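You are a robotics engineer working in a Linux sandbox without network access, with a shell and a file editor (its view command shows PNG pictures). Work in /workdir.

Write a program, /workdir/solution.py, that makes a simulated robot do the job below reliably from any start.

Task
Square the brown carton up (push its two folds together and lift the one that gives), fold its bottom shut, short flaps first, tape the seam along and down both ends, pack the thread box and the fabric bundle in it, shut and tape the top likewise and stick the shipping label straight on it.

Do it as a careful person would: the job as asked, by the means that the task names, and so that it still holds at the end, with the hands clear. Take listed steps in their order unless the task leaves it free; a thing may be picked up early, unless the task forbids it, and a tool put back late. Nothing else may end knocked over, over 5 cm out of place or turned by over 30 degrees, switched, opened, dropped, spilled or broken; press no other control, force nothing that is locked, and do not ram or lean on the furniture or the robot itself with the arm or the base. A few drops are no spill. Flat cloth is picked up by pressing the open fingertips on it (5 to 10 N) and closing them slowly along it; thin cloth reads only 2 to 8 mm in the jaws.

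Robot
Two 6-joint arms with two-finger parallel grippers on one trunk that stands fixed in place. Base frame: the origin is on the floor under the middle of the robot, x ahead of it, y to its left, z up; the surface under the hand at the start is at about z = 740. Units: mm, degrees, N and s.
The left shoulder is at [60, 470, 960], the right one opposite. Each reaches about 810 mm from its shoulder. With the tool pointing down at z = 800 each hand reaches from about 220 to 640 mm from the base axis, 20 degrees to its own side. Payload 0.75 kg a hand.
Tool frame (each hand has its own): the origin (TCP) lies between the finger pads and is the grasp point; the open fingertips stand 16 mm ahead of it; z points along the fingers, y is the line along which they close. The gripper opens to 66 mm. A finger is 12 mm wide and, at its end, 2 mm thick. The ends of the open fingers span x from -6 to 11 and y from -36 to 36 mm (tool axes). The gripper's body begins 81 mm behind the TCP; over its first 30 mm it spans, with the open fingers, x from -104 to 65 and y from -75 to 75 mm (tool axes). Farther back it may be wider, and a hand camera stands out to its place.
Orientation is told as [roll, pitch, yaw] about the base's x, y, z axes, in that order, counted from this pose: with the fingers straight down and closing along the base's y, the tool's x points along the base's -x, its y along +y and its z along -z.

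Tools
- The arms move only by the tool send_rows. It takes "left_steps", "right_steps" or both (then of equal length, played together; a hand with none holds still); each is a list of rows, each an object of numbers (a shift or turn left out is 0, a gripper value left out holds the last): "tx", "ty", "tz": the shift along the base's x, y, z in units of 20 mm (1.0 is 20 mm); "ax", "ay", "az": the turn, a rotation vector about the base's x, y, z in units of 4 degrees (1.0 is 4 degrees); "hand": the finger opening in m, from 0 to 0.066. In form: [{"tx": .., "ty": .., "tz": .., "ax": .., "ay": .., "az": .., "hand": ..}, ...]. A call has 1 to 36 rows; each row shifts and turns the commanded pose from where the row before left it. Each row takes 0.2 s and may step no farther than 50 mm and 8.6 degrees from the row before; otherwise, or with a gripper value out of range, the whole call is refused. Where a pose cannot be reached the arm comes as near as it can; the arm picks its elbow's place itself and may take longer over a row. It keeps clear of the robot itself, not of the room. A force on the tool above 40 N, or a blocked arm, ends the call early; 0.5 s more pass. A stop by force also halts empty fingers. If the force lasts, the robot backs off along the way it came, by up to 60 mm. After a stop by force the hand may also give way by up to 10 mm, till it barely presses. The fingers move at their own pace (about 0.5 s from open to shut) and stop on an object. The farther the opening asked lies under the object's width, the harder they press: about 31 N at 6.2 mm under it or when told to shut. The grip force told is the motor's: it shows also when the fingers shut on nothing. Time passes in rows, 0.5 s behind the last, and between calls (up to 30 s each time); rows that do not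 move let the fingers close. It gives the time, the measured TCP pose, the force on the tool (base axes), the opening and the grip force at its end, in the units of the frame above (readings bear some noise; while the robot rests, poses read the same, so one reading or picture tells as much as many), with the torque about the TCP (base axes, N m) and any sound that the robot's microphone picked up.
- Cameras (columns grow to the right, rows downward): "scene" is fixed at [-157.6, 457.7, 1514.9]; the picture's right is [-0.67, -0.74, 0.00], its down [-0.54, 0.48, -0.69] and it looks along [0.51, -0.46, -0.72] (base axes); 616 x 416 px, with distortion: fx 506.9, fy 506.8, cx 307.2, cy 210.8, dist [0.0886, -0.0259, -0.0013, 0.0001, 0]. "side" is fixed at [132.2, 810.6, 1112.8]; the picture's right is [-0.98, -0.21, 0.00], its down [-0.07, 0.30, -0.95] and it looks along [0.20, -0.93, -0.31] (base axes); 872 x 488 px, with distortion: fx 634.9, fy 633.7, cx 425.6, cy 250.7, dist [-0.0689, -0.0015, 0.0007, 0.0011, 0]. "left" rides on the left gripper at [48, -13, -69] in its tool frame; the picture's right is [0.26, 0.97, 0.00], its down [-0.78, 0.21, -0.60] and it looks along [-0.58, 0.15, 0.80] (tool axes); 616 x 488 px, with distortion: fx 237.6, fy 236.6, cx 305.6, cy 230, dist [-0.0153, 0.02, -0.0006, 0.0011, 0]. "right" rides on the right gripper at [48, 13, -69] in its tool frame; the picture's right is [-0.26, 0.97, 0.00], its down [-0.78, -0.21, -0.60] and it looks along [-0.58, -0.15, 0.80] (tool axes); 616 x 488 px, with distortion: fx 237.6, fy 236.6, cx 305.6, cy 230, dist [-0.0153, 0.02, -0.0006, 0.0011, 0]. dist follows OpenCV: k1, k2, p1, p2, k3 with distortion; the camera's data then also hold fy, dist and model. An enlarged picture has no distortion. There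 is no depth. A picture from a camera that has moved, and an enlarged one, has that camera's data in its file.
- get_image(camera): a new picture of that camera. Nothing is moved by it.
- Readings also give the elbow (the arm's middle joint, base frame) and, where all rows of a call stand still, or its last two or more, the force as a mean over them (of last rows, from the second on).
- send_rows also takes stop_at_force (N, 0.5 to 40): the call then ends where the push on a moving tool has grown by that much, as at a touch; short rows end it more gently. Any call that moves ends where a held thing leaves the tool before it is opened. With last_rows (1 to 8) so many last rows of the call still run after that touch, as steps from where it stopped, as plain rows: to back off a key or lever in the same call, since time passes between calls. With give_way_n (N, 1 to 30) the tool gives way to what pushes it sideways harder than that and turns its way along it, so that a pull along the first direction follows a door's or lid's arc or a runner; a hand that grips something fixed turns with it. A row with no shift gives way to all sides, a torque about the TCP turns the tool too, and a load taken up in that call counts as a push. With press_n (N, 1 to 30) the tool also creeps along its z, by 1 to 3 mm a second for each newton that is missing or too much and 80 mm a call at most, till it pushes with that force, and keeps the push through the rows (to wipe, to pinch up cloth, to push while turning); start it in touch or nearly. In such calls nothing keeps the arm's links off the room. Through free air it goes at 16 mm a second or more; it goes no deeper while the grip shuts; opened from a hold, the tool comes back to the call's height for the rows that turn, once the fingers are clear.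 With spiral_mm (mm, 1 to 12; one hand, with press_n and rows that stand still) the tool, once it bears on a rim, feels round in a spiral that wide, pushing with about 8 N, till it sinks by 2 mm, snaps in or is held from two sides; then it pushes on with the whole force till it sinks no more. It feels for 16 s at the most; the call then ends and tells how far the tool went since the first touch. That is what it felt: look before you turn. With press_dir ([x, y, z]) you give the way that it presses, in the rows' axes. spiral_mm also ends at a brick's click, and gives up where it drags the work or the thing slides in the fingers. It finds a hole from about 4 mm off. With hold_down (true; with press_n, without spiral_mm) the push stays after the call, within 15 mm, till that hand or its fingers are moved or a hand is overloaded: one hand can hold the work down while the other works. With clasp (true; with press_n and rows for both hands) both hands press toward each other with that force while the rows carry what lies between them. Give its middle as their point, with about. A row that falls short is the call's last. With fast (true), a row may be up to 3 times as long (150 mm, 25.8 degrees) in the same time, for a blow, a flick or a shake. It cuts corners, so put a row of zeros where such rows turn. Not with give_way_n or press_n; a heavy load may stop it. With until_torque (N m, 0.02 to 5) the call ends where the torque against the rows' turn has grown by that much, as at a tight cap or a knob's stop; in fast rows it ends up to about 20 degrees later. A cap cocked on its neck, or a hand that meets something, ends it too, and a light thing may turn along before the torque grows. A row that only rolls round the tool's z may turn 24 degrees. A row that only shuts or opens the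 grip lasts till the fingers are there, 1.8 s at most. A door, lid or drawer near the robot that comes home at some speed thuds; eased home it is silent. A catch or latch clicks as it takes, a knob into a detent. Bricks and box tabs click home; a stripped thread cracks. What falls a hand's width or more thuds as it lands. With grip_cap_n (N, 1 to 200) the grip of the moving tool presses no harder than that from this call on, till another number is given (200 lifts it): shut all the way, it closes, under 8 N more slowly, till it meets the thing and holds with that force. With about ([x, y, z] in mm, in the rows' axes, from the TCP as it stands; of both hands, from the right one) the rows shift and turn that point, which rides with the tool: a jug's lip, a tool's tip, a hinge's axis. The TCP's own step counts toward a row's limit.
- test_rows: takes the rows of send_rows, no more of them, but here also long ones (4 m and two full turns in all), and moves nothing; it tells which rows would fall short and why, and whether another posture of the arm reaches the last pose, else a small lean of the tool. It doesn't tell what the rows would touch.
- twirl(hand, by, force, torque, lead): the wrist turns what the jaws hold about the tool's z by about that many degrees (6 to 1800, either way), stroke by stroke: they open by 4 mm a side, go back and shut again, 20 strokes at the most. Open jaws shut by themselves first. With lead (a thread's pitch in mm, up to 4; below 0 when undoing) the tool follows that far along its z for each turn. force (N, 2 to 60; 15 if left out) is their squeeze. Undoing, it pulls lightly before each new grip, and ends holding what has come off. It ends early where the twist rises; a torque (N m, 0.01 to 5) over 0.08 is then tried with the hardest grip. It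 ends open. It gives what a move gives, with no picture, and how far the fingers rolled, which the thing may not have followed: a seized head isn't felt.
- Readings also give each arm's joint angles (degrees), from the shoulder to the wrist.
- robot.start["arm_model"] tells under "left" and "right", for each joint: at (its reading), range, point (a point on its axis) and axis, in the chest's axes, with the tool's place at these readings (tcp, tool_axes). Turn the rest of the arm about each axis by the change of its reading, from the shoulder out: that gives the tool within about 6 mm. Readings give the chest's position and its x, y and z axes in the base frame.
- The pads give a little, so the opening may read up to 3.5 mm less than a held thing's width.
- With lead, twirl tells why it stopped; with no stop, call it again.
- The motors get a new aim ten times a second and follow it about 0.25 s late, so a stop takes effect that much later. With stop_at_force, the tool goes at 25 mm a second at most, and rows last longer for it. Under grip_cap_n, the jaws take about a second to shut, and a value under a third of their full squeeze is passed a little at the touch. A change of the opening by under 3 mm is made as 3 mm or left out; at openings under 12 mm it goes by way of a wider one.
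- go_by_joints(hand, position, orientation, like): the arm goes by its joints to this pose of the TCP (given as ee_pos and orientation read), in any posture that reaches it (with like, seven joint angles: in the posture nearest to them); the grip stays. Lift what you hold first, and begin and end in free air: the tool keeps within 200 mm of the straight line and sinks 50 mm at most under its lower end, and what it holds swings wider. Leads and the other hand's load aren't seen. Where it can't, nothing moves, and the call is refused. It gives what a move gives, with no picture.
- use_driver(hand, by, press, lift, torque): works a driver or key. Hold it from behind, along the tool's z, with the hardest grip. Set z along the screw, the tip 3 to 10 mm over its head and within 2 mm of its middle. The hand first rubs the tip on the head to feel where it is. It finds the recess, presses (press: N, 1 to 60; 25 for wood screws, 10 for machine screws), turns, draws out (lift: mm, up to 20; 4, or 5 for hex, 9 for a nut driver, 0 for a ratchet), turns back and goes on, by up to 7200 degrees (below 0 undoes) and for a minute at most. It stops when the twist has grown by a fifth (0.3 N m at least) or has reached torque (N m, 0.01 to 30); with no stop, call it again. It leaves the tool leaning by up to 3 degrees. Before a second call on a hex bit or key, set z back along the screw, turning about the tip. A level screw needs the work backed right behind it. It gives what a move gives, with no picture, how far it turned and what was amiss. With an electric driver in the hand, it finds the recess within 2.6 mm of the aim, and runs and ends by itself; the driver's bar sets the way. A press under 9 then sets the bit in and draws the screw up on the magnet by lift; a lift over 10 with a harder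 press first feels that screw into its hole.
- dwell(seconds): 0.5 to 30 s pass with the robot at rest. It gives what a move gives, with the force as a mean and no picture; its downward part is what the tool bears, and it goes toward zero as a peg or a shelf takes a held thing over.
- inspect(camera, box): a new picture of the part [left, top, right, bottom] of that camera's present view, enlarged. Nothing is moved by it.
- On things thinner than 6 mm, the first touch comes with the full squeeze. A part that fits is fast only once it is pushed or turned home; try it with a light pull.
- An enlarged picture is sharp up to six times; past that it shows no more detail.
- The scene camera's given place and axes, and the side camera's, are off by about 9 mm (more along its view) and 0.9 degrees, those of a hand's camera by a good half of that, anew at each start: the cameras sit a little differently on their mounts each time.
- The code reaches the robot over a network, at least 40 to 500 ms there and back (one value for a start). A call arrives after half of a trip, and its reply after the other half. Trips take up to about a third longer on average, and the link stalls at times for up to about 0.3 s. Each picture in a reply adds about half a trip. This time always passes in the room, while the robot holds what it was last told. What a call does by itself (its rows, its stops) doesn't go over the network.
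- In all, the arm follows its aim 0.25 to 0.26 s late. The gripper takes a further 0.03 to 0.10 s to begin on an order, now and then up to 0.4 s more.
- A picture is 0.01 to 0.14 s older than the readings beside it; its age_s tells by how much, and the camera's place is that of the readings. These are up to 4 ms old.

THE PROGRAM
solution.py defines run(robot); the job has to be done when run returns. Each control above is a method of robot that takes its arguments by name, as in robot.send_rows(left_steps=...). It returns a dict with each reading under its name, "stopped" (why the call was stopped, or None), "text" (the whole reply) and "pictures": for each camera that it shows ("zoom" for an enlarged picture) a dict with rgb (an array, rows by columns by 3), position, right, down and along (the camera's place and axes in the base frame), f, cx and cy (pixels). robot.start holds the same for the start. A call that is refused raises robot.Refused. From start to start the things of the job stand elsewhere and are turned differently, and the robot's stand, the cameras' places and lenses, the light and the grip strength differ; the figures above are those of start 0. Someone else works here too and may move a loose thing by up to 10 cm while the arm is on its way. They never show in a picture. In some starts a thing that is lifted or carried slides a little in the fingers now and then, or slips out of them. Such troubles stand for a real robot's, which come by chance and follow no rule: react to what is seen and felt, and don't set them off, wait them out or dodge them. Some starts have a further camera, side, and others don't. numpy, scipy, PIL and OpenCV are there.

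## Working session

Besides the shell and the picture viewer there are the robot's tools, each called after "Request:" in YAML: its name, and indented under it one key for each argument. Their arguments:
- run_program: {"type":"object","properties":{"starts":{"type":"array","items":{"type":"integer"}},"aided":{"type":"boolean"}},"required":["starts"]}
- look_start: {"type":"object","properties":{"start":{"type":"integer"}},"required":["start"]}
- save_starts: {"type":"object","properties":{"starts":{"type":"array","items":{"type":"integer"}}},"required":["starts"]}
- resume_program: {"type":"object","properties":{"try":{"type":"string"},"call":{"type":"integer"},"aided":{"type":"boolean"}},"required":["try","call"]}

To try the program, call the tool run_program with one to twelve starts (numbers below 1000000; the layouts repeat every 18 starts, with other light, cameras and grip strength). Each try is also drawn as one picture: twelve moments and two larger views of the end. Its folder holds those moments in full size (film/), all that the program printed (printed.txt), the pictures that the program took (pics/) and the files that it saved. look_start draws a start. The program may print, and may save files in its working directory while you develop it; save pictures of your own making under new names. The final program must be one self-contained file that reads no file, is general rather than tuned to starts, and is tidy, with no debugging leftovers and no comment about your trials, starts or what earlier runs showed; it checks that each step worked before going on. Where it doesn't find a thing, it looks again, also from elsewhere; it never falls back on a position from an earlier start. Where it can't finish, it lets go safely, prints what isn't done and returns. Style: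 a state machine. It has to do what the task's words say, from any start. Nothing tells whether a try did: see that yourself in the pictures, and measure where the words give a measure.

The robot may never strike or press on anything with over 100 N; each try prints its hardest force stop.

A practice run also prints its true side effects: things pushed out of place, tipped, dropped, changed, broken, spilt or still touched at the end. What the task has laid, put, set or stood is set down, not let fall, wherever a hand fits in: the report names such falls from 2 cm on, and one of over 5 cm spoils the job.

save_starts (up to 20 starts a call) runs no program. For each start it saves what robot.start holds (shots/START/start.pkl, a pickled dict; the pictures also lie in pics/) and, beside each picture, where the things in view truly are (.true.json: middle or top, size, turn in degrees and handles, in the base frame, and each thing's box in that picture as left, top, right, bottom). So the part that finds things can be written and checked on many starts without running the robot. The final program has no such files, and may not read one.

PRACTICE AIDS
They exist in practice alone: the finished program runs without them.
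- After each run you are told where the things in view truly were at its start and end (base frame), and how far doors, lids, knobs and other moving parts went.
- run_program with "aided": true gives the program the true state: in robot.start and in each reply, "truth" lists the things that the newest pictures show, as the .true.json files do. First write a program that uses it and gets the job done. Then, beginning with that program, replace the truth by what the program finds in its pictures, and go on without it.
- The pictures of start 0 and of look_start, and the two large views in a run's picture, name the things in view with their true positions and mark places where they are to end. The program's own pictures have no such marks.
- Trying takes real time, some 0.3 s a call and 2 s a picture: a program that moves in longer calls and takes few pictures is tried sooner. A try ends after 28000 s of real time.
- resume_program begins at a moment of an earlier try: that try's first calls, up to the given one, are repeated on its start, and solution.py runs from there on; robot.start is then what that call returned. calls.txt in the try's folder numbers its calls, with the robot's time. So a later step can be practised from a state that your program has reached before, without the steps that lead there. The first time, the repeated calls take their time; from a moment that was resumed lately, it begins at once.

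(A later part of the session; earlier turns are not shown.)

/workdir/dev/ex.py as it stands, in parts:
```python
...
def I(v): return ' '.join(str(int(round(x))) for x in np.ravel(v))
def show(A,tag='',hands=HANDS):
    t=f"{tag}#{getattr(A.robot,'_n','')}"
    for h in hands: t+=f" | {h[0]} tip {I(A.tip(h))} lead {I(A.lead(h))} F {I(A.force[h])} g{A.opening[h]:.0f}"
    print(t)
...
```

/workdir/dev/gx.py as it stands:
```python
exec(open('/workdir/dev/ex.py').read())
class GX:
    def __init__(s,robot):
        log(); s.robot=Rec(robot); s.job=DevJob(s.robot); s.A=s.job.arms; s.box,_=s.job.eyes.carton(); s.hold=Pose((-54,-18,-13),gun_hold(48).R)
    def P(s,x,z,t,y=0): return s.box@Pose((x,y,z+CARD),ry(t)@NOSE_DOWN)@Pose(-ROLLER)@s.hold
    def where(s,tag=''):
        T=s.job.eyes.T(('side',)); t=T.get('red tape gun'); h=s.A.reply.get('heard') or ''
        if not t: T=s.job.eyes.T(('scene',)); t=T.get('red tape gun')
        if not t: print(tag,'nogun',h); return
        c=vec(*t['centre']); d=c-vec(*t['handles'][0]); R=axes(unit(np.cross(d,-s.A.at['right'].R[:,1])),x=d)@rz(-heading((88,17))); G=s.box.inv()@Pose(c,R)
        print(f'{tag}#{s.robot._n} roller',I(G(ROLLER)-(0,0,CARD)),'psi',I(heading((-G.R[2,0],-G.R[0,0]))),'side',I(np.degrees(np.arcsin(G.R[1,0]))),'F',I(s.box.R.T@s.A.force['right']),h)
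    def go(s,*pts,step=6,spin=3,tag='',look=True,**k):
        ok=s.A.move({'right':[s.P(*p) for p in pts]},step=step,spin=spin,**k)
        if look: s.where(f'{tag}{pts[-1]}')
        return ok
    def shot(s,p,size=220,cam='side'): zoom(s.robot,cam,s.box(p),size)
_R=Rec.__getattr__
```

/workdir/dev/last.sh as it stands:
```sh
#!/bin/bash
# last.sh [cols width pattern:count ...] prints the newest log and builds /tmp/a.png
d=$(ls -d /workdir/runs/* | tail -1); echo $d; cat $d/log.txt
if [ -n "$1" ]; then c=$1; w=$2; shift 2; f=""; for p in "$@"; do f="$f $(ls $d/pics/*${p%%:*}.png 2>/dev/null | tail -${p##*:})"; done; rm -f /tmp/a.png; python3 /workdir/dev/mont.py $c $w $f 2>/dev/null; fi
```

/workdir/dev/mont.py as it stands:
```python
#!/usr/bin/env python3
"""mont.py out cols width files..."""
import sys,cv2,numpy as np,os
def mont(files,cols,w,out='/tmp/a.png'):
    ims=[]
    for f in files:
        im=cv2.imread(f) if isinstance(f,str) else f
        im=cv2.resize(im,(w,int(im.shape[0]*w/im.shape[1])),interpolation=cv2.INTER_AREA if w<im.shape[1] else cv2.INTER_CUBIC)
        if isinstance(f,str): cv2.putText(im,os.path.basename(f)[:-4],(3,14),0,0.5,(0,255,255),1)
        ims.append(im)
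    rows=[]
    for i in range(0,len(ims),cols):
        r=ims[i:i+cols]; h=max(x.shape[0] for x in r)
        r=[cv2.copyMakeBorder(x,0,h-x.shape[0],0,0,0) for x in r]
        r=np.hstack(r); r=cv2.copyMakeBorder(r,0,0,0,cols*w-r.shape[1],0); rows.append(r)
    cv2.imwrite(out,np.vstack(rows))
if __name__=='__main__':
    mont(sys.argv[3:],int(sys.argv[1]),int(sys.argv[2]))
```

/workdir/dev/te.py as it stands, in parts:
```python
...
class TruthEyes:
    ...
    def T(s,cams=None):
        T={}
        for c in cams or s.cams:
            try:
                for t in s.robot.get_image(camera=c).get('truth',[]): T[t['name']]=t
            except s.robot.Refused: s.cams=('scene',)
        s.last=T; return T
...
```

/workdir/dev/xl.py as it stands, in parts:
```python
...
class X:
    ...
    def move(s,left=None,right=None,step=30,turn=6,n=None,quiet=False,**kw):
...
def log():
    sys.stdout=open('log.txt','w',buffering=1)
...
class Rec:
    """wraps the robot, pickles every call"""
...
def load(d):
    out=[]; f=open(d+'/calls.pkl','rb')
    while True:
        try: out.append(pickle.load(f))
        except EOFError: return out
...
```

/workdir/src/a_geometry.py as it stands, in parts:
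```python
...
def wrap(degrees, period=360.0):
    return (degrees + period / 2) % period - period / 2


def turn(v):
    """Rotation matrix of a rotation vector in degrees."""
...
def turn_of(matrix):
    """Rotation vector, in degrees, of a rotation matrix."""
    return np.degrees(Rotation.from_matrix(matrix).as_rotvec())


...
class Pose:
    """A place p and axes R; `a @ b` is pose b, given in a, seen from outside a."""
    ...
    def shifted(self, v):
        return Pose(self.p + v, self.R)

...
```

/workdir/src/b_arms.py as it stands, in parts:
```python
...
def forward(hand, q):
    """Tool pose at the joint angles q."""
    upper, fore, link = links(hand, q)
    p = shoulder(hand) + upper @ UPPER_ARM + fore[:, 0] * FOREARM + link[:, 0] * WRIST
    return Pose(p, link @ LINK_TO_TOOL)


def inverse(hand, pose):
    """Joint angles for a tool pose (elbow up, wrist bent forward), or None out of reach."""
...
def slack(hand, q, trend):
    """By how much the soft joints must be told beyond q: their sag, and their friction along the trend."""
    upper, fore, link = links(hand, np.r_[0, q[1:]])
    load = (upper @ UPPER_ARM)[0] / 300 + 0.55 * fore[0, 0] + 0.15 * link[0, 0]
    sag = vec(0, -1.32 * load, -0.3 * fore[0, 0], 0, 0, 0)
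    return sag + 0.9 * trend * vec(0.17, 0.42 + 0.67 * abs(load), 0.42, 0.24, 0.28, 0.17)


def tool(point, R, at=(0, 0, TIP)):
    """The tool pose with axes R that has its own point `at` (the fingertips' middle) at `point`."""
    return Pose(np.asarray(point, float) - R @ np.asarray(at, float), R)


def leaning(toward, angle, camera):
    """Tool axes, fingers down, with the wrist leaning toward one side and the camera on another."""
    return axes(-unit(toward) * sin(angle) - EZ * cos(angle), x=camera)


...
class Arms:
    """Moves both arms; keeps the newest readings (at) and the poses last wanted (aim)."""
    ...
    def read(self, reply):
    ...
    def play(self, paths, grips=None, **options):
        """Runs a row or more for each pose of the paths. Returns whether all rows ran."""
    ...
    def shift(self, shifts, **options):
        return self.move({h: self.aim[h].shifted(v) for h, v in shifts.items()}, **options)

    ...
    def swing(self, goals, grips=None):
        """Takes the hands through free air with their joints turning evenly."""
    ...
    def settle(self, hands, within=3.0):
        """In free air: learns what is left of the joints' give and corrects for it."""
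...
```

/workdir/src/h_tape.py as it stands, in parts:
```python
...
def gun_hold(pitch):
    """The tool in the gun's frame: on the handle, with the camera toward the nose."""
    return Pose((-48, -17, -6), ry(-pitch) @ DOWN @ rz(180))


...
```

Request:
resume_program:
  try: "045_start0"
  call: 146
  aided: true

```text
start 0: the program ran to its end; ended at 259 s after 57 calls; force stops 0; side effects: mo carton back bottom is still touched; mo gun is still touched; picture: runs/048_start0/film.png
truly, at the start (base frame, mm): brown carton middle [345.0, 10.0, 742.0], turned -90.0 degrees; thread box middle [261.0, 295.0, 762.0], turned -78.0 degrees; brown carton inside top [300.0, 10.0, 818.0], turned -90.0 degrees; fabric bundle middle [465.0, -490.0, 759.0], turned 2.0 degrees; shipping label middle [485.0, 275.0, 815.0], turned -90.0 degrees; label feeder middle [511.0, 275.0, 777.0], turned -90.0 degrees; brown carton back wall middle [345.0, -140.0, 751.0], turned to 178.0 degrees (shut 90.0, open 0.0); brown carton back bottom flap middle [256.0, -140.0, 751.0], turned to 0.0 degrees (shut 90.0, open 0.0); brown carton back top flap middle [434.0, -140.0, 751.0], turned to 0.0 degrees (shut 90.0, open 0.0); brown carton left top flap middle [430.0, 40.0, 748.0], turned to 0.0 degrees (shut 90.0, open 0.0); brown carton front bottom flap middle [256.0, 10.0, 742.0], turned to 0.0 degrees (shut 90.0, open 0.0); brown carton left wall middle [345.0, 40.0, 748.0], turned to 2.0 degrees (shut 90.0, open 0.0); brown carton front top flap middle [434.0, 10.0, 742.0], turned to 0.0 degrees (shut 90.0, open 0.0); brown carton left bottom flap middle [260.0, 40.0, 748.0], turned to 0.0 degrees (shut 90.0, open 0.0); red tape gun middle [374.0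, -366.0, 769.0], turned 10.0 degrees; leaflet middle [704.0, -65.0, 873.0], turned -90.0 degrees
truly, at the end (base frame, mm): brown carton middle [385.0, -104.0, 866.0], turned -24.0 degrees; thread box middle [261.0, 295.0, 762.0], turned -78.0 degrees; brown carton inside top [417.0, -34.0, 911.0], turned -24.0 degrees; fabric bundle middle [465.0, -490.0, 759.0], turned 2.0 degrees; shipping label middle [485.0, 275.0, 815.0], turned -90.0 degrees; brown carton back bottom flap middle [439.0, -2.0, 917.0], turned to 90.3 degrees (shut 90.0, open 0.0); brown carton back wall middle [455.0, 33.0, 866.0], turned to 92.6 degrees (shut 90.0, open 0.0); red tape gun middle [153.0, -50.0, 1124.0], turned -29.0 degrees; brown carton right bottom flap middle [483.0, -63.0, 913.0], turned to 90.0 degrees (shut 90.0, open 0.0); brown carton left bottom flap middle [357.0, -9.0, 913.0], turned to 90.0 degrees (shut 90.0, open 0.0); brown carton front bottom flap middle [401.0, -69.0, 917.0], turned to 90.2 degrees (shut 90.0, open 0.0); brown carton right wall middle [517.0, -80.0, 866.0], turned to 87.4 degrees (shut 90.0, open 0.0); brown carton left wall middle [323.0, 9.0, 866.0], turned to 87.4 degrees (shut 90.0, open 0.0); brown carton back top flap middle [454.0, 31.0, 778.0], turned to 2.5 degrees (shut 90.0, open 0.0); brown carton right top flap middle [517.0, -80.0, 781.0], turned to 0.0 degrees (shut 90.0, open 0.0); brown carton left top flap middle [323.0, 9.0, 781.0], turned to 0.0 degrees (shut 90.0, open 0.0)
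truly, parts that move: brown carton back wall turns from 90 (shut) to 0 (open) degrees: 178 at the start, 92.6 to 178 on the way, 92.6 at the end; brown carton back bottom flap turns from 90 (shut) to 0 (open) degrees: 0 at the start, 0 to 90.3 on the way, 90.3 at the end; brown carton back top flap turns from 90 (shut) to 0 (open) degrees: 0 at the start, 0 to 2.7 on the way, 2.5 at the end; brown carton left top flap turns from 90 (shut) to 0 (open) degrees: 0 at the start, 0 to 0 on the way, 0 at the end; brown carton front bottom flap turns from 90 (shut) to 0 (open) degrees: 0 at the start, 0 to 90.3 on the way, 90.2 at the end; brown carton left wall turns from 90 (shut) to 0 (open) degrees: 2 at the start, 2 to 87.4 on the way, 87.4 at the end; brown carton front top flap turns from 90 (shut) to 0 (open) degrees: 0 at the start, 0 to 1.5 on the way, 1.5 at the end; brown carton left bottom flap turns from 90 (shut) to 0 (open) degrees: 0 at the start, 0 to 90 on the way, 90 at the end
```

```bash
/workdir/dev/last.sh 3 560 zoom:5 | grep -v '!!.*heard'
```

```text
/workdir/runs/048_start0
aim restored 1.3
   T carton 420 -36 916 yaw -25 tilt 0 far=90 left=89 near=90 right=90 wall 87
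#3 | l tip 356 -14 919 lead -3 2 -18 F 0 0 14 g66
(113, -45, 0)#6 roller 120 -3 -43 psi 0 side 0 F 19 24 4 
(108, -45, 0)#8 roller 120 -4 -44 psi -1 side -1 F 20 24 4 
(104, -45, 0)#10 roller 120 -5 -44 psi -1 side 0 F 21 24 3 
(100, -45, 0)#12 roller 120 -6 -44 psi -2 side -1 F 20 23 3 
(97, -30, 0)#14 roller 120 -7 -25 psi -3 side 0 F 0 -6 -12 
(97, -14, 0)#16 roller 118 -8 -12 psi -3 side -1 F -11 -22 -17 
   T carton 419 -36 918 yaw -25 tilt 1 far=90 left=90 near=90 right=90 wall 87
(100, 9, -10)#20 roller 102 -3 11 psi -10 side -1 F 12 22 7 
(98, -7, -12)#22 roller 102 -1 10 psi -12 side 1 F 10 18 10 rip
(0, -7, -15)#24 roller 8 -1 10 psi -16 side 1 F 6 16 9 rip, rip
#29 | l tip 444 10 926 lead -1 4 -25 F 6 -4 17 g66
(-100, -7, -35)#31 roller -89 -2 9 psi -37 side 0 F 7 -14 -5 rip, rip, rip
(-124, 6, -45)#33 roller -125 -5 9 psi -44 side -1 F 8 -16 -9 
(-124, -18, -45)#35 roller -127 -4 -13 psi -44 side 0 F -1 3 2 
(-110, -20, -45)#39 roller -123 -6 -23 psi -42 side -1 F -11 19 -2 
(-102, -22, -45)#41 roller -122 -7 -28 psi -40 side -1 F -12 17 -2 
(-102, -55, -45)#43 roller -121 -7 -34 psi -42 side -2 F -12 7 13 snap, rip, snap
   T carton 420 -36 916 yaw -25 tilt 0 far=90 left=90 near=90 right=90 wall 87
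(-122, -55, -45)#49 roller -130 -11 -56 psi -42 side -2 F 8 -15 -7 
```

View /tmp/a.png

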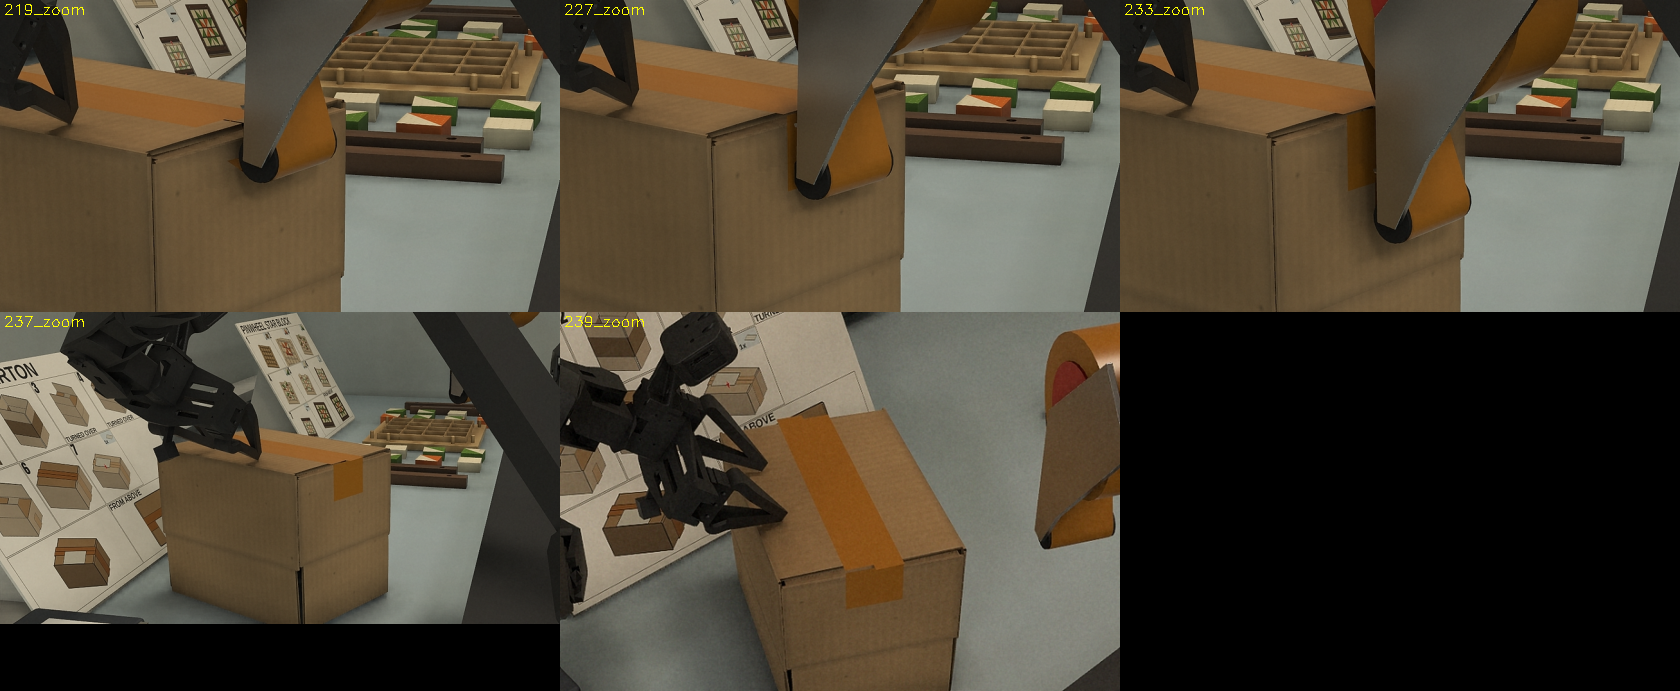

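```bash
cd /workdir
cat > /tmp/k.py <<'E'
exec(open('/workdir/dev/ex.py').read())
def jac(h,q):
    P=forward(h,q); J=np.zeros((6,6))
    for i in range(6):
        d=np.zeros(6); d[i]=0.01; Q=forward(h,q+d); J[:3,i]=(Q.p-P.p)/1000/np.radians(.01); J[3:,i]=turn_of(Q.R@P.R.T)/.01
    return J
E=[]; f=open('/workdir/dev/aims2.pkl','rb')
while True:
    try: E.append(pickle.load(f))
    except Exception: break
X=[];Y=[]
for r in('042','044','045','046','047','048'):
    for n,kw,o in xl.load(f'/workdir/runs/{r}_start0'):
        if n!='send_rows' or o['stopped']: continue
        for e in E:
            if e[0]==o['t'] and np.allclose(e[1]['right'],o['right_ee_pos']):
                for h in HANDS:
                    if h+'_steps' not in kw: continue
                    told=Pose(*e[2][h][1]); qt=inverse(h,told); q=np.delete(o[h+'_joint angles'],2)
                    if qt is None or abs(wrap(qt-q)).max()>25: continue
                    X.append(wrap(qt-q)); Y.append(-jac(h,q).T@np.r_[o[h+'_ft_force'],o[h+'_ft_torque']])
                break
X=np.array(X);Y=np.array(Y); print(len(X))
np.set_printoptions(precision=2)
for i in range(6):
    a=np.polyfit(np.radians(X[:,i]),Y[:,i],1); print(i,a,'resid',np.std(Y[:,i]-np.polyval(a,np.radians(X[:,i]))).round(2),'range',X[:,i].min().round(1),X[:,i].max().round(1))
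E
python3 /tmp/k.py
```

```text
129
0 [142.59  -0.56] resid 1.53 range -2.0 1.3
1 [55.5   0.87] resid 2.89 range -4.8 2.5
2 [135.93  -1.84] resid 3.96 range -1.2 4.5
3 [14.81  0.22] resid 0.69 range -2.8 2.0
4 [-36.46  -0.4 ] resid 3.11 range -3.4 1.4
5 [ 3.31 -0.09] resid 0.14 range -2.0 4.2
```

```bash
cd /workdir; python3 - <<'E'
s=open('/tmp/k.py').read()
s=s.replace("q=np.delete(o[h+'_joint angles'],2)","q0=np.delete(o[h+'_joint angles'],2); q=inverse(h,Pose(o[h+'_ee_pos'],Rotation.from_euler('xyz',o[h+'_orientation'],degrees=True).as_matrix()@DOWN)); D.append(wrap(q-q0))")
s=s.replace("X=[];Y=[]","X=[];Y=[];D=[];Z=[];W=[]")
s=s.replace("X.append(wrap(qt-q));","X.append(wrap(qt-q)-slack(h,q,np.zeros(6))); W.append((jac(h,q),np.r_[o[h+'_ft_force'],o[h+'_ft_torque']]));")
s+='''
print('dq',np.mean(D,0),np.std(D,0))
for sg in(1,-1,0):
  Y=np.array([-J.T@(w*[1,1,1,sg,sg,sg]) for J,w in W])
  print(sg,[(np.polyfit(np.radians(X[:,i]),Y[:,i],1)[0].round(1),np.corrcoef(X[:,i],Y[:,i])[0,1].round(2)) for i in range(6)])
for (J,w),x in list(zip(W,X))[60:70]: print(x,w,-J.T@w)
'''
open('/tmp/k.py','w').write(s)
E
python3 /tmp/k.py | sed 's/np.float64//g'
```

```text
129
0 [142.2   -0.57] resid 1.53 range -2.0 1.3
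1 [58.28 -0.69] resid 2.87 range -2.8 4.3
2 [141.16  -2.25] resid 3.92 range -1.0 4.7
3 [15.08  0.23] resid 0.69 range -2.8 1.9
4 [-36.4   -0.36] resid 3.1 range -3.5 1.4
5 [ 3.48 -0.09] resid 0.14 range -1.9 4.2
dq [-0.   -0.11  0.15  0.02 -0.07  0.02] [0.04 0.09 0.17 0.07 0.09 0.09]
1 [((142.2), (0.61)), ((58.3), (0.52)), ((141.2), (0.5)), ((15.1), (0.34)), ((-36.4), (-0.2)), ((3.5), (0.41))]
-1 [((156.2), (0.62)), ((58.7), (0.47)), ((154.0), (0.5)), ((4.7), (0.12)), ((-46.4), (-0.23)), ((-3.5), (-0.41))]
0 [((149.2), (0.62)), ((58.5), (0.5)), ((147.6), (0.5)), ((9.9), (0.25)), ((-41.4), (-0.22)), ((0.0), (nan))]
[ 0.25 -2.52  1.67 -0.94 -1.72  0.55] [ -2.4   -1.2  -12.7    0.35  -0.08  -0.06] [-0.21 -7.56 -5.01  0.68 -1.5  -0.09]
[ 0.71 -2.35  1.89 -0.92 -1.51  0.9 ] [27.8  14.6   4.    0.02  0.2   0.13] [ 3.08 -1.14  4.63  0.16  5.49 -0.03]
[ 0.62 -0.01  1.92 -0.67 -1.59  0.68] [-23.9  -14.8  -16.3    0.26  -0.21  -0.05] [-1.59 -5.55 -7.29  0.45 -6.1   0.01]
[ 0.52 -1.56  2.15 -0.84 -1.53  0.71] [22.9  15.2  10.3  -0.17  0.31  0.11] [ 2.06  1.16  5.43 -0.09  5.25 -0.06]
[ 0.75 -1.51  2.03 -1.63 -1.51  1.04] [16.2  14.6   8.8  -0.06  0.36  0.14] [ 1.33  1.03  5.43 -0.24  4.14 -0.09]
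[-0.02 -0.76  1.11 -1.07 -0.69  1.33] [  4.8  -11.8   -4.6   -0.22   0.    -0.29] [-1.25 -2.18  1.93  0.32  2.04  0.04]
[-0.08 -0.86  0.87  0.62 -1.45  0.05] [-0.2   0.2  -6.5  -0.18 -0.25  0.04] [ 0.04 -2.87 -2.11  0.28 -0.15  0.03]
[-0.14  1.44  0.91  1.09 -0.95 -0.57] [-17.     8.9   -1.5    0.06  -0.28   0.25] [-3.32 -0.31 -3.5   0.61 -3.47  0.01]
[ 0.26  1.62  1.24  0.64 -1.24 -0.77] [ 2.2  -1.1   5.3   0.2   0.17 -0.26] [ 0.28  2.78  1.89 -0.7   0.11 -0.02]
[ 0.25  2.8   1.45 -0.9  -1.46 -1.8 ] [ 5.4  -3.8  14.7   0.27  0.56 -0.26] [ 0.67  7.95  5.38 -2.49  0.48 -0.33]
numpy/lib/_function_base_impl.py:3065: RuntimeWarning: invalid value encountered in divide
  c /= stddev[:, None]
numpy/lib/_function_base_impl.py:3066: RuntimeWarning: invalid value encountered in divide
  c /= stddev[None, :]
```

```bash
cd /workdir; cat > solution.py <<'E'
exec(open('/workdir/dev/gx.py').read())
def run(robot):
    g=GX(robot); A=g.A; out=[]
    g.go((142,-20,0,-150),(100,60,-10,-200),step=20,look=False)
    hold=g.hold
    for p,R in[((420,-330,1100),g.P(0,0,0).R),((480,-300,1080),g.P(0,0,12).R),((330,-260,1080),g.P(0,0,-45).R),((330,-300,1060),rz(-40)@g.P(0,0,-20).R),((420,-350,1060),rz(30)@rx(-25)@g.P(0,0,0).R),((450,-380,1020),rz(70)@g.box.R@rx(-45)@g.box.R.T@g.P(0,0,0).R),((350,-250,1100),g.box.R@rx(15)@g.box.R.T@g.P(0,0,-30).R)]:
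        P=Pose(p,R); q=inverse('right',P)
        A.swing({'right':P}); e=[]
        for s in(1,-1):
            A.play({'right':[forward('right',q+s*k) for k in(2,4,4,2,0,0)]})
            qa=inverse('right',A.at['right']); e.append(wrap(inverse('right',A.drives['right'].told)-qa))
        out.append((q,e)); print(I(q),np.round(np.mean(e,0),2),np.round((e[1]-e[0])/2,2),I(A.force['right']))
    pickle.dump(out,open('k.pkl','wb'))
E
```

```text
(no output)
```

Request:
resume_program:
  try: "045_start0"
  call: 146
  aided: true

```text
start 0: the program ran to its end; ended at 256 s after 24 calls; force stops 0; side effects: mo carton back bottom is still touched; mo carton front bottom is still touched; mo gun is still touched; mo gun does not stay where it was left; picture: runs/049_start0/film.png
truly, at the start (base frame, mm): brown carton middle [345.0, 10.0, 742.0], turned -90.0 degrees; thread box middle [261.0, 295.0, 762.0], turned -78.0 degrees; brown carton inside top [300.0, 10.0, 818.0], turned -90.0 degrees; fabric bundle middle [465.0, -490.0, 759.0], turned 2.0 degrees; shipping label middle [485.0, 275.0, 815.0], turned -90.0 degrees; label feeder middle [511.0, 275.0, 777.0], turned -90.0 degrees; brown carton back wall middle [345.0, -140.0, 751.0], turned to 178.0 degrees (shut 90.0, open 0.0); brown carton back bottom flap middle [256.0, -140.0, 751.0], turned to 0.0 degrees (shut 90.0, open 0.0); brown carton back top flap middle [434.0, -140.0, 751.0], turned to 0.0 degrees (shut 90.0, open 0.0); brown carton left top flap middle [430.0, 40.0, 748.0], turned to 0.0 degrees (shut 90.0, open 0.0); brown carton front bottom flap middle [256.0, 10.0, 742.0], turned to 0.0 degrees (shut 90.0, open 0.0); brown carton left wall middle [345.0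, 40.0, 748.0], turned to 2.0 degrees (shut 90.0, open 0.0); brown carton front top flap middle [434.0, 10.0, 742.0], turned to 0.0 degrees (shut 90.0, open 0.0); brown carton left bottom flap middle [260.0, 40.0, 748.0], turned to 0.0 degrees (shut 90.0, open 0.0); red tape gun middle [374.0, -366.0, 769.0], turned 10.0 degrees; leaflet middle [704.0, -65.0, 873.0], turned -90.0 degrees
truly, at the end (base frame, mm): brown carton middle [385.0, -104.0, 866.0], turned -25.0 degrees; thread box middle [261.0, 295.0, 762.0], turned -78.0 degrees; brown carton inside top [417.0, -35.0, 911.0], turned -25.0 degrees; fabric bundle middle [465.0, -490.0, 759.0], turned 2.0 degrees; shipping label middle [485.0, 275.0, 815.0], turned -90.0 degrees; brown carton left bottom flap middle [357.0, -9.0, 913.0], turned to 89.7 degrees (shut 90.0, open 0.0); brown carton left wall middle [323.0, 9.0, 866.0], turned to 87.4 degrees (shut 90.0, open 0.0); brown carton front bottom flap middle [401.0, -70.0, 917.0], turned to 89.9 degrees (shut 90.0, open 0.0); red tape gun middle [386.0, -275.0, 1054.0], turned -7.0 degrees; brown carton back bottom flap middle [439.0, -2.0, 918.0], turned to 89.1 degrees (shut 90.0, open 0.0); brown carton back wall middle [455.0, 33.0, 866.0], turned to 92.6 degrees (shut 90.0, open 0.0); brown carton right bottom flap middle [483.0, -63.0, 913.0], turned to 89.7 degrees (shut 90.0, open 0.0); brown carton left top flap middle [323.0, 9.0, 781.0], turned to 0.0 degrees (shut 90.0, open 0.0); brown carton front top flap middle [385.0, -104.0, 778.0], turned to 1.5 degrees (shut 90.0, open 0.0); brown carton back top flap middle [454.0, 31.0, 778.0], turned to 2.5 degrees (shut 90.0, open 0.0); brown carton right wall middle [517.0, -80.0, 866.0],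 turned to 87.4 degrees (shut 90.0, open 0.0)
truly, parts that move: brown carton back wall turns from 90 (shut) to 0 (open) degrees: 178 at the start, 92.6 to 178 on the way, 92.6 at the end; brown carton back bottom flap turns from 90 (shut) to 0 (open) degrees: 0 at the start, 0 to 89.1 on the way, 89.1 at the end; brown carton back top flap turns from 90 (shut) to 0 (open) degrees: 0 at the start, 0 to 2.7 on the way, 2.5 at the end; brown carton left top flap turns from 90 (shut) to 0 (open) degrees: 0 at the start, 0 to 0 on the way, 0 at the end; brown carton front bottom flap turns from 90 (shut) to 0 (open) degrees: 0 at the start, 0 to 89.9 on the way, 89.9 at the end; brown carton left wall turns from 90 (shut) to 0 (open) degrees: 2 at the start, 2 to 87.4 on the way, 87.4 at the end; brown carton front top flap turns from 90 (shut) to 0 (open) degrees: 0 at the start, 0 to 1.5 on the way, 1.5 at the end; brown carton left bottom flap turns from 90 (shut) to 0 (open) degrees: 0 at the start, 0 to 89.7 on the way, 89.7 at the end
```

```bash
cd /workdir; dev/last.sh; cat > /tmp/k2.py <<'E'
exec(open('/workdir/dev/ex.py').read())
np.set_printoptions(precision=2)
def jac(h,q):
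    P=forward(h,q); J=np.zeros((6,6))
    for i in range(6):
        d=np.zeros(6); d[i]=0.01; Q=forward(h,q+d); J[:3,i]=(Q.p-P.p)/1000/np.radians(.01); J[3:,i]=turn_of(Q.R@P.R.T)/.01
    return J
out=pickle.load(open('runs/049_start0/k.pkl','rb'))
hold=Pose((-54,-18,-13),gun_hold(48).R)
for cx in(0,20,36):
  X=[];Y=[]
  for q,e in out:
    P=forward('right',q); r=((P@hold.inv())((cx,0,0))-P.p)/1000; F=vec(0,0,4.)
    X.append(jac('right',q).T@np.r_[F,np.cross(r,F)]); Y.append(np.mean(e,0)-slack('right',q,np.zeros(6)))
  X=np.array(X);Y=np.array(Y); c=(X*Y).sum(0)/(X*X+1e-9).sum(0)
  print(cx,'K',57.3/c,'resid',np.std(Y-X*c,0))
print(np.c_[X,Y])
E
python3 /tmp/k2.py
```

```text
/workdir/runs/049_start0
aim restored 1.3
   T carton 420 -36 916 yaw -25 tilt 0 far=90 left=89 near=90 right=90 wall 87
3 -10 104 39 69 -71 [ 0.5 -1.5  0.7 -0.3 -1.9  0.3] [0.2 0.9 0.6 0.2 0.1 0.2] 1 0 -1
5 7 88 43 75 -63 [ 0.2 -1.8  0.7 -0.  -1.4  0.1] [0.1 1.2 0.4 0.2 0.3 0.2] 2 0 1
48 -34 135 -40 28 -8 [ 0.6 -0.3  0.8 -5.7 -1.2  5.2] [ 0.2  0.8  0.4  0.3  0.4 -0.1] 1 0 2
51 -29 129 -41 53 36 [ 0.4  0.   0.  -1.8  0.1  1.8] [0.3 0.8 0.3 0.  0.4 0.1] 2 -1 1
9 -4 97 19 77 -93 [ 0.3 -1.7  1.1 -0.4 -2.3  0.3] [0.2 1.  0.3 0.  0.5 0.2] 1 1 0
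14 7 89 -3 83 -121 [ 0.1 -2.1  1.6 -0.4 -2.9  0.5] [0.1 1.2 0.3 0.3 0.4 0.1] 2 0 0
34 -32 133 22 17 -57 [ 1.  -0.4  0.1 -4.9 -2.5  4.8] [ 0.1  0.9  0.5  0.5  0.2 -0.5] 1 -1 1
0 K [3261085.74     207.26     -91.43      13.92      13.01      -2.09] resid [0.27 0.44 0.58 1.77 1.08 0.86]
20 K [2531994.23     208.57     -91.98      13.6       13.38      -2.47] resid [0.27 0.44 0.58 1.78 1.06 0.81]
36 K [2147835.41     209.66     -92.44      13.54      13.69      -2.79] resid [0.27 0.44 0.58 1.79 1.04 0.79]
[[-0.   -1.51 -1.49  0.39 -0.21 -0.05  0.52 -0.71  1.03 -0.32 -1.92  0.35]
 [ 0.   -1.71 -1.32  0.48 -0.07  0.01  0.25 -0.58  0.97 -0.04 -1.35  0.09]
 [ 0.   -1.39 -1.85 -0.54 -0.45 -0.23  0.57  0.05  1.08 -5.71 -1.21  5.16]
 [-0.   -1.08 -1.44 -0.56 -0.13 -0.14  0.37  0.42  0.33 -1.76  0.11  1.84]
 [ 0.   -1.62 -1.46  0.07 -0.24 -0.07  0.35 -0.79  1.41 -0.41 -2.31  0.29]
 [ 0.   -1.81 -1.43 -0.25 -0.23  0.    0.12 -0.99  1.93 -0.37 -2.85  0.51]
 [ 0.   -1.6  -2.03 -0.11 -0.8  -0.19  1.03  0.02  0.44 -4.86 -2.54  4.83]]
```

```bash
cd /workdir; cat >> /tmp/k2.py <<'E'
from scipy.optimize import least_squares
print('----')
def res(v,C=None):
    r=[]
    c=v[6:12] if C is None else C*v[6]
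    for q,e in out:
        P=forward('right',q); T=forward('right',q+np.mean(e,0)); T=Pose(T.p+v[:3],T.R@turn(v[3:6])); d=wrap(inverse('right',T)-q)
        a=((P@hold.inv())((20,0,0))-P.p)/1000; F=vec(0,0,4.)
        r.append(d-slack('right',q,np.zeros(6))-57.3*c*(jac('right',q).T@np.r_[F,np.cross(a,F)]))
    return np.ravel(r)
s=least_squares(res,np.r_[np.zeros(6),np.ones(6)*.01]); print(s.x[:6],1/s.x[6:],s.fun.reshape(-1,6).std(0))
C=1/vec(43,265,227,10.4,37,10.4)
s=least_squares(lambda v:res(v,C),np.r_[np.zeros(6),1]); print(s.x,s.fun.reshape(-1,6).std(0))
E
python3 /tmp/k2.py | sed -n '/----/,$p'
```

```text
----
[-0.44  0.44  6.59 -0.75 -0.63 -0.39] [  0.05 211.58 406.21  43.96  40.97  23.09] [0.14 0.1  0.18 0.07 0.24 0.08]
[-0.53  0.99  6.02 -0.87 -0.57 -0.38  0.31] [0.15 0.11 0.19 0.2  0.27 0.14]
```

```bash
cd /workdir; cat > solution.py <<'E'
exec(open('/workdir/dev/ex.py').read())
def run(robot):
    log(); robot=Rec(robot); A=Arms(robot); out=[]
    for k,(tw,ang,cam) in enumerate([((-1,0,0),0,(-1,0,0)),((0,1,0),40,(-1,0,0)),((-1,0.3,0),35,(0,1,0))]):
        g={}
        for h,xy in(('left',(400,165)),('right',(420,-240 if k==0 else -150))):
            s=np.array([1,SIDE[h],1]); R=leaning(vec(*tw)*s,ang,vec(*cam)*s); 
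            at=min([(2.5,33,TIP),(2.5,-33,TIP)],key=lambda a:(R@a)[2]) if k else (2.5,0,TIP)
            g[h]=(tool((*xy,742 if h=='left' else 750),R,at),at)
        A.swing({h:p.shifted(110*EZ) for h,(p,_) in g.items()},grips=dict.fromkeys(HANDS,66 if k else 0)); A.move({h:p.shifted(15*EZ) for h,(p,_) in g.items()}); A.settle(HANDS)
        for d in[(0,0,-8),(0,0,-18),(0,0,-28),(0,0,-38),(0,8,-38),(0,16,-38),(0,24,-38),(0,-8,-38),(0,-16,-38),(0,-24,-38)]:
            ok=A.move({h:p.shifted(d) for h,(p,_) in g.items()},step=6)
            for h in HANDS: out.append((k,h,d,g[h][1],inverse(h,A.at[h]),inverse(h,A.drives[h].told),A.force[h],A.reply[h+'_ft_torque'],ok))
            show(A,str(d))
            if not ok: break
        A.shift({h:(0,0,140) for h in HANDS})
    pickle.dump(out,open('k.pkl','wb'))
E
```

```text
(no output)
```

Request:
run_program:
  starts: [0]

```text
start 0: the program ran to its end; ended at 28 s after 17 calls; force stops 3, the hardest at 49 N; side effects: none; picture: runs/050_start0/film.png
truly, at the start (base frame, mm): brown carton middle [345.0, 10.0, 742.0], turned -90.0 degrees; thread box middle [261.0, 295.0, 762.0], turned -78.0 degrees; brown carton inside top [300.0, 10.0, 818.0], turned -90.0 degrees; fabric bundle middle [465.0, -490.0, 759.0], turned 2.0 degrees; shipping label middle [485.0, 275.0, 815.0], turned -90.0 degrees; label feeder middle [511.0, 275.0, 777.0], turned -90.0 degrees; brown carton back wall middle [345.0, -140.0, 751.0], turned to 178.0 degrees (shut 90.0, open 0.0); brown carton back bottom flap middle [256.0, -140.0, 751.0], turned to 0.0 degrees (shut 90.0, open 0.0); brown carton back top flap middle [434.0, -140.0, 751.0], turned to 0.0 degrees (shut 90.0, open 0.0); brown carton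 left top flap middle [430.0, 40.0, 748.0], turned to 0.0 degrees (shut 90.0, open 0.0); brown carton front bottom flap middle [256.0, 10.0, 742.0], turned to 0.0 degrees (shut 90.0, open 0.0); brown carton left wall middle [345.0, 40.0, 748.0], turned to 2.0 degrees (shut 90.0, open 0.0); brown carton front top flap middle [434.0, 10.0, 742.0], turned to 0.0 degrees (shut 90.0, open 0.0); brown carton left bottom flap middle [260.0, 40.0, 748.0], turned to 0.0 degrees (shut 90.0, open 0.0); red tape gun middle [374.0, -366.0, 769.0], turned 10.0 degrees; leaflet middle [704.0, -65.0, 873.0], turned -90.0 degrees
truly, at the end (base frame, mm): brown carton middle [353.0, 19.0, 742.0], turned -89.0 degrees; thread box middle [261.0, 295.0, 762.0], turned -78.0 degrees; brown carton inside top [309.0, 18.0, 818.0], turned -89.0 degrees; fabric bundle middle [465.0, -490.0, 759.0], turned 2.0 degrees; shipping label middle [485.0, 275.0, 815.0], turned -90.0 degrees; brown carton back top flap middle [445.0, -129.0, 751.0], turned to 0.3 degrees (shut 90.0, open 0.0); brown carton back wall middle [356.0, -131.0, 751.0], turned to 178.0 degrees (shut 90.0, open 0.0); label feeder middle [511.0, 275.0, 777.0], turned -90.0 degrees; brown carton left top flap middle [437.0, 51.0, 748.0], turned to 0.0 degrees (shut 90.0, open 0.0); brown carton left wall middle [353.0, 49.0, 748.0], turned to 2.0 degrees (shut 90.0, open 0.0); brown carton front top flap middle [442.0, 21.0, 742.0], turned to 0.3 degrees (shut 90.0, open 0.0); brown carton back bottom flap middle [268.0, -133.0, 751.0], turned to 0.0 degrees (shut 90.0, open 0.0); brown carton left bottom flap middle [268.0, 47.0, 748.0], turned to 0.0 degrees (shut 90.0, open 0.0); red tape gun middle [374.0, -366.0, 769.0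], turned 10.0 degrees; brown carton front bottom flap middle [264.0, 17.0, 742.0], turned to -0.0 degrees (shut 90.0, open 0.0); leaflet middle [704.0, -65.0, 873.0], turned -90.0 degrees
truly, parts that move: brown carton back wall turns from 90 (shut) to 0 (open) degrees: 178 at the start, 178 to 178 on the way, 178 at the end; brown carton back bottom flap turns from 90 (shut) to 0 (open) degrees: 0 at the start, 0 to 0 on the way, 0 at the end; brown carton back top flap turns from 90 (shut) to 0 (open) degrees: 0 at the start, 0 to 0.4 on the way, 0.3 at the end; brown carton left top flap turns from 90 (shut) to 0 (open) degrees: 0 at the start, 0 to 0 on the way, 0 at the end; brown carton front bottom flap turns from 90 (shut) to 0 (open) degrees: 0 at the start, 0 to 0 on the way, -0 at the end; brown carton left wall turns from 90 (shut) to 0 (open) degrees: 2 at the start, 2 to 2 on the way, 2 at the end; brown carton front top flap turns from 90 (shut) to 0 (open) degrees: 0 at the start, 0 to 0.3 on the way, 0.3 at the end; brown carton left bottom flap turns from 90 (shut) to 0 (open) degrees: 0 at the start, 0 to 0 on the way, 0 at the end
```

```bash
cd /workdir; dev/last.sh
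```

```text
/workdir/runs/050_start0
(0, 0, -8)#3 | l tip 404 165 739 lead -1 0 -5 F -3 5 17 g0 | r tip 425 -239 747 lead -3 -1 -5 F -2 0 16 g0
(0, 0, -18)#4 | l tip 404 165 739 lead -2 0 -14 F -11 12 33 g0 | r tip 429 -237 747 lead -6 -3 -15 F -2 -1 31 g0
  !! 5 ['stopped in row 2 (left hand): the force on the tool passed its limit at 49 N (the readings']
(0, 0, -28)#5 | l tip 404 163 739 lead 0 0 0 F 1 -3 0 g0 | r tip 430 -235 748 lead 0 0 0 F 2 2 3 g0
  !! 10 ['stopped in row 4 (left hand): the force on the tool passed its limit at 40 N (the readings']
(0, 0, -8)#10 | l tip 402 136 768 lead 0 0 0 F -6 1 1 g66 | r tip 426 -123 772 lead 0 0 0 F 2 2 2 g65
(0, 0, -8)#15 | l tip 429 161 760 lead -1 1 -7 F -14 12 21 g66 | r tip 450 -147 770 lead -3 -1 -9 F -5 -4 17 g65
  !! 16 ['stopped in row 2 (left hand): the force on the tool passed its limit at 40 N (the readings']
(0, 0, -18)#16 | l tip 431 158 761 lead 0 0 0 F 0 0 3 g66 | r tip 453 -143 771 lead 0 0 0 F 2 0 0 g65
```

```bash
cd /workdir; cat > solution.py <<'E'
exec(open('/workdir/dev/ex.py').read())
def run(robot):
    log(); robot=Rec(robot); A=Arms(robot); out=[]
    for k,(tw,ang,cam) in enumerate([((-1,0,0),0,(-1,0,0)),((0,1,0),22,(-1,0,0)),((-1,0,0),30,(-1,0,0))]):
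        g={}
        for h,xy in(('left',(400,150)),('right',(540,-215))):
            s=np.array([1,SIDE[h],1]); R=leaning(vec(*tw)*s,ang,vec(*cam)*s); 
            at=min([(2.5,33,TIP),(2.5,-33,TIP)],key=lambda a:(R@a)[2]) if k==1 else (2.5,0,TIP)
            g[h]=(tool((*xy,740),R,at),at)
        A.swing({h:p.shifted(110*EZ) for h,(p,_) in g.items()},grips=dict.fromkeys(HANDS,66 if k==1 else 0)); A.move({h:p.shifted(15*EZ) for h,(p,_) in g.items()}); A.settle(HANDS)
        for d in[(0,0,-2),(0,0,-6),(0,0,-10),(0,10,-10),(0,20,-10),(0,0,-10),(0,-10,-10),(0,-20,-10),(0,0,-10),(7,0,-10),(14,0,-10),(0,0,-10),(-7,0,-10),(-14,0,-10)]:
            ok=A.move({h:p.shifted(d) for h,(p,_) in g.items()},step=5,rows=3)
            for h in HANDS: out.append((k,h,d,g[h][1],inverse(h,A.at[h]),inverse(h,A.drives[h].told),A.force[h],A.reply[h+'_ft_torque'],ok))
            if not ok or d[2]==-6 or d[1]==20: show(A,str(d))
            if not ok: break
        A.shift({h:(0,0,140) for h in HANDS})
    pickle.dump(out,open('k.pkl','wb'))
E
cat > /tmp/k3.py <<'E'
exec(open('/workdir/dev/ex.py').read())
np.set_printoptions(precision=2)
def jac(h,q):
    P=forward(h,q); J=np.zeros((6,6))
    for i in range(6):
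        d=np.zeros(6); d[i]=0.01; Q=forward(h,q+d); J[:3,i]=(Q.p-P.p)/1000/np.radians(.01); J[3:,i]=turn_of(Q.R@P.R.T)/.01
    return J
out=pickle.load(open('runs/051_start0/k.pkl','rb')); X=[];Y=[]
for k in range(3):
  for h in HANDS:
    S=[o for o in out if o[0]==k and o[1]==h and o[-1]][1:]; x=[];y=[]
    for _,_,d,at,q,qt,F,Tq,_ in S:
        r=forward(h,q).R@at/1000; x.append(-jac(h,q).T@np.r_[F,np.cross(r,F)]); y.append(wrap(qt-q))
    if len(x)<3: continue
    x=np.array(x)-np.mean(x,0); y=np.array(y)-np.mean(y,0); X+=list(x); Y+=list(y)
    print(k,h,len(x),'K',57.3*(x*y).sum(0)/(y*y).sum(0),'corr',(x*y).sum(0)/np.sqrt((x*x).sum(0)*(y*y).sum(0)+1e-9),'sd',y.std(0))
x=np.array(X);y=np.array(Y); print(57.3*(x*y).sum(0)/(y*y).sum(0),57.3*(x*x).sum(0)/(y*x).sum(0))
E
```

```text
(no output)
```

Request:
run_program:
  starts: [0]
  aided: true

```text
start 0: the program ran to its end; ended at 51 s after 36 calls; force stops 2, the hardest at 40 N; side effects: none; picture: runs/051_start0/film.png
truly, at the start (base frame, mm): brown carton middle [345.0, 10.0, 742.0], turned -90.0 degrees; thread box middle [261.0, 295.0, 762.0], turned -78.0 degrees; brown carton inside top [300.0, 10.0, 818.0], turned -90.0 degrees; fabric bundle middle [465.0, -490.0, 759.0], turned 2.0 degrees; shipping label middle [485.0, 275.0, 815.0], turned -90.0 degrees; label feeder middle [511.0, 275.0, 777.0], turned -90.0 degrees; brown carton back wall middle [345.0, -140.0, 751.0], turned to 178.0 degrees (shut 90.0, open 0.0); brown carton back bottom flap middle [256.0, -140.0, 751.0], turned to 0.0 degrees (shut 90.0, open 0.0); brown carton back top flap middle [434.0, -140.0, 751.0], turned to 0.0 degrees (shut 90.0, open 0.0); brown carton left top flap middle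 [430.0, 40.0, 748.0], turned to 0.0 degrees (shut 90.0, open 0.0); brown carton front bottom flap middle [256.0, 10.0, 742.0], turned to 0.0 degrees (shut 90.0, open 0.0); brown carton left wall middle [345.0, 40.0, 748.0], turned to 2.0 degrees (shut 90.0, open 0.0); brown carton front top flap middle [434.0, 10.0, 742.0], turned to 0.0 degrees (shut 90.0, open 0.0); brown carton left bottom flap middle [260.0, 40.0, 748.0], turned to 0.0 degrees (shut 90.0, open 0.0); red tape gun middle [374.0, -366.0, 769.0], turned 10.0 degrees; leaflet middle [704.0, -65.0, 873.0], turned -90.0 degrees
truly, at the end (base frame, mm): brown carton middle [345.0, 10.0, 742.0], turned -90.0 degrees; thread box middle [261.0, 295.0, 762.0], turned -78.0 degrees; brown carton inside top [300.0, 10.0, 818.0], turned -90.0 degrees; fabric bundle middle [465.0, -490.0, 759.0], turned 2.0 degrees; shipping label middle [485.0, 275.0, 815.0], turned -90.0 degrees; brown carton left top flap middle [430.0, 40.0, 748.0], turned to 0.0 degrees (shut 90.0, open 0.0); brown carton left wall middle [345.0, 40.0, 748.0], turned to 2.0 degrees (shut 90.0, open 0.0); brown carton back top flap middle [434.0, -140.0, 751.0], turned to 0.0 degrees (shut 90.0, open 0.0); label feeder middle [511.0, 275.0, 777.0], turned -90.0 degrees; brown carton front top flap middle [434.0, 10.0, 742.0], turned to 0.0 degrees (shut 90.0, open 0.0); leaflet middle [704.0, -65.0, 873.0], turned -90.0 degrees; brown carton left bottom flap middle [260.0, 40.0, 748.0], turned to 0.0 degrees (shut 90.0, open 0.0); red tape gun middle [374.0, -366.0, 769.0], turned 10.0 degrees; brown carton front bottom flap middle [256.0, 10.0, 742.0], turned to 0.0 degrees (shut 90.0, open 0.0); brown carton back wall middle [345.0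, -140.0, 751.0], turned to 178.0 degrees (shut 90.0, open 0.0); brown carton back bottom flap middle [256.0, -140.0, 751.0], turned to 0.0 degrees (shut 90.0, open 0.0)
truly, parts that move: brown carton back wall turns from 90 (shut) to 0 (open) degrees: 178 at the start, 178 to 178 on the way, 178 at the end; brown carton back bottom flap turns from 90 (shut) to 0 (open) degrees: 0 at the start, 0 to 0 on the way, 0 at the end; brown carton back top flap turns from 90 (shut) to 0 (open) degrees: 0 at the start, 0 to 0 on the way, 0 at the end; brown carton left top flap turns from 90 (shut) to 0 (open) degrees: 0 at the start, 0 to 0 on the way, 0 at the end; brown carton front bottom flap turns from 90 (shut) to 0 (open) degrees: 0 at the start, 0 to 0 on the way, 0 at the end; brown carton left wall turns from 90 (shut) to 0 (open) degrees: 2 at the start, 2 to 2 on the way, 2 at the end; brown carton front top flap turns from 90 (shut) to 0 (open) degrees: 0 at the start, 0 to 0 on the way, 0 at the end; brown carton left bottom flap turns from 90 (shut) to 0 (open) degrees: 0 at the start, 0 to 0 on the way, 0 at the end
```

```bash
cd /workdir; dev/last.sh; python3 /tmp/k3.py
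```

```text
/workdir/runs/051_start0
(0, 0, -6)#4 | l tip 403 150 739 lead 0 0 -5 F 0 2 17 g0 | r tip 545 -216 740 lead -2 1 -6 F -8 -4 12 g0
(0, 20, -10)#7 | l tip 403 158 739 lead -1 12 -9 F 7 -14 2 g0 | r tip 551 -205 740 lead -8 10 -10 F -20 -18 16 g0
(0, 0, -6)#21 | l tip 402 120 752 lead 0 -1 -6 F -5 7 17 g66 | r tip 544 -185 753 lead -2 1 -7 F -5 -3 14 g66
(0, 20, -10)#24 | l tip 403 129 753 lead -1 10 -10 F 7 -12 1 g65 | r tip 551 -174 753 lead -8 9 -11 F -18 -16 15 g66
  !! 25 ['stopped in row 5 (left hand): the force on the tool passed its limit at 40 N (the readings']
(0, 0, -10)#25 | l tip 406 127 753 lead 0 0 0 F 7 -5 3 g66 | r tip 549 -176 754 lead 0 0 0 F -12 -5 0 g66
(0, 0, -6)#31 | l tip 404 146 744 lead -2 3 -8 F -12 12 19 g0 | r tip 544 -214 745 lead -2 -1 -9 F -14 -8 16 g0
(0, 20, -10)#34 | l tip 404 155 744 lead -1 14 -12 F 3 -13 2 g0 | r tip 550 -205 745 lead -8 10 -13 F -16 -17 20 g0
  !! 35 ['stopped in row 4 (left hand): the force on the tool passed its limit at 40 N (the readings']
(0, 0, -10)#35 | l tip 406 152 744 lead 0 0 0 F 4 -7 3 g0 | r tip 548 -206 745 lead 0 0 0 F -8 -6 2 g0
0 left 13 K [147.48  52.07 461.35  83.29 319.59  -0.51] corr [ 0.99  0.59  0.98  0.92  0.72 -0.09] sd [0.78 1.18 0.62 0.46 0.5  0.36]
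0 right 13 K [146.23 -25.43 506.19  95.46 512.22   4.82] corr [ 0.99 -0.34  0.91  0.94  0.74  0.41] sd [0.61 1.27 0.59 0.32 0.4  0.14]
1 left 4 K [161.36 103.94 446.77  59.12 311.65  35.92] corr [0.98 0.97 1.   1.   0.93 0.9 ] sd [0.42 1.13 0.33 0.51 0.31 0.31]
1 right 4 K [ 116.78    0.71  668.11   98.5  -796.37  -34.21] corr [ 0.98  0.    0.91  0.65 -0.51 -0.88] sd [0.53 0.16 0.23 0.24 0.06 0.29]
2 left 4 K [243.77  76.83 339.05 162.43 264.31   8.49] corr [0.99 0.94 0.99 0.98 0.96 0.92] sd [0.41 1.02 0.68 0.17 0.52 0.19]
2 right 4 K [ 164.86  146.59  300.17   12.28 -214.51   -1.28] corr [ 0.99  0.55  0.56  0.79 -0.6  -1.  ] sd [0.53 0.18 0.08 0.48 0.12 0.41]
[150.7   26.16 462.28  73.37 361.88   0.77] [156.67 317.49 523.45 103.4  721.1  450.34]
```

```bash
cd /workdir; cat >> /tmp/k3.py <<'E'
print('----')
for mode,w in(('pos',0),('6d',1),('damp',.01),('damp',.03),('damp',.1),('damp',.3)):
  M=[];b=[]
  for k in range(3):
    for h in HANDS:
      S=[o for o in out if o[0]==k and o[1]==h and o[-1]]; m=[];y=[]
      for _,_,d,at,q,qt,F,Tq,_ in S:
        J=jac(h,q); e=np.radians(wrap(qt-q))
        if mode=='pos': P=np.linalg.pinv(J[:3].T)
        elif mode=='6d': P=np.linalg.inv(J.T)[:3]
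        else: P=np.linalg.solve(J@J.T+np.diag([0,0,0,1,1,1])*w*w*100,J)[:3]
        m.append(-P*e); y.append(F)
      m=np.array(m)-np.mean(m,0); y=np.array(y)-np.mean(y,0); M+=list(m.reshape(-1,6)); b+=list(y.ravel())
  M=np.array(M);b=np.array(b); K=np.linalg.lstsq(M,b,rcond=None)[0]; print(mode,w,K,'res',np.std(b-M@K).round(2),'of',b.std().round(2))
E
python3 /tmp/k3.py | sed -n '/----/,$p'
```

```text
----
pos 0 [ 212.34   69.38  493.92 -265.14  399.19    0.  ] res 2.86 of 10.56
6d 1 [135.31 198.28  97.11 -51.93 -15.31  44.06] res 2.79 of 10.56
damp 0.01 [137.97 199.24 104.96 -50.61 -18.92  40.49] res 2.76 of 10.56
damp 0.03 [150.67 202.7  160.54 -27.29 -35.07  22.97] res 2.7 of 10.56
damp 0.1 [181.52  68.16 419.36 -47.88 505.45  24.96] res 2.56 of 10.56
damp 0.3 [ 213.8    68.95  481.24 -213.63  414.64 -195.39] res 2.79 of 10.56
```

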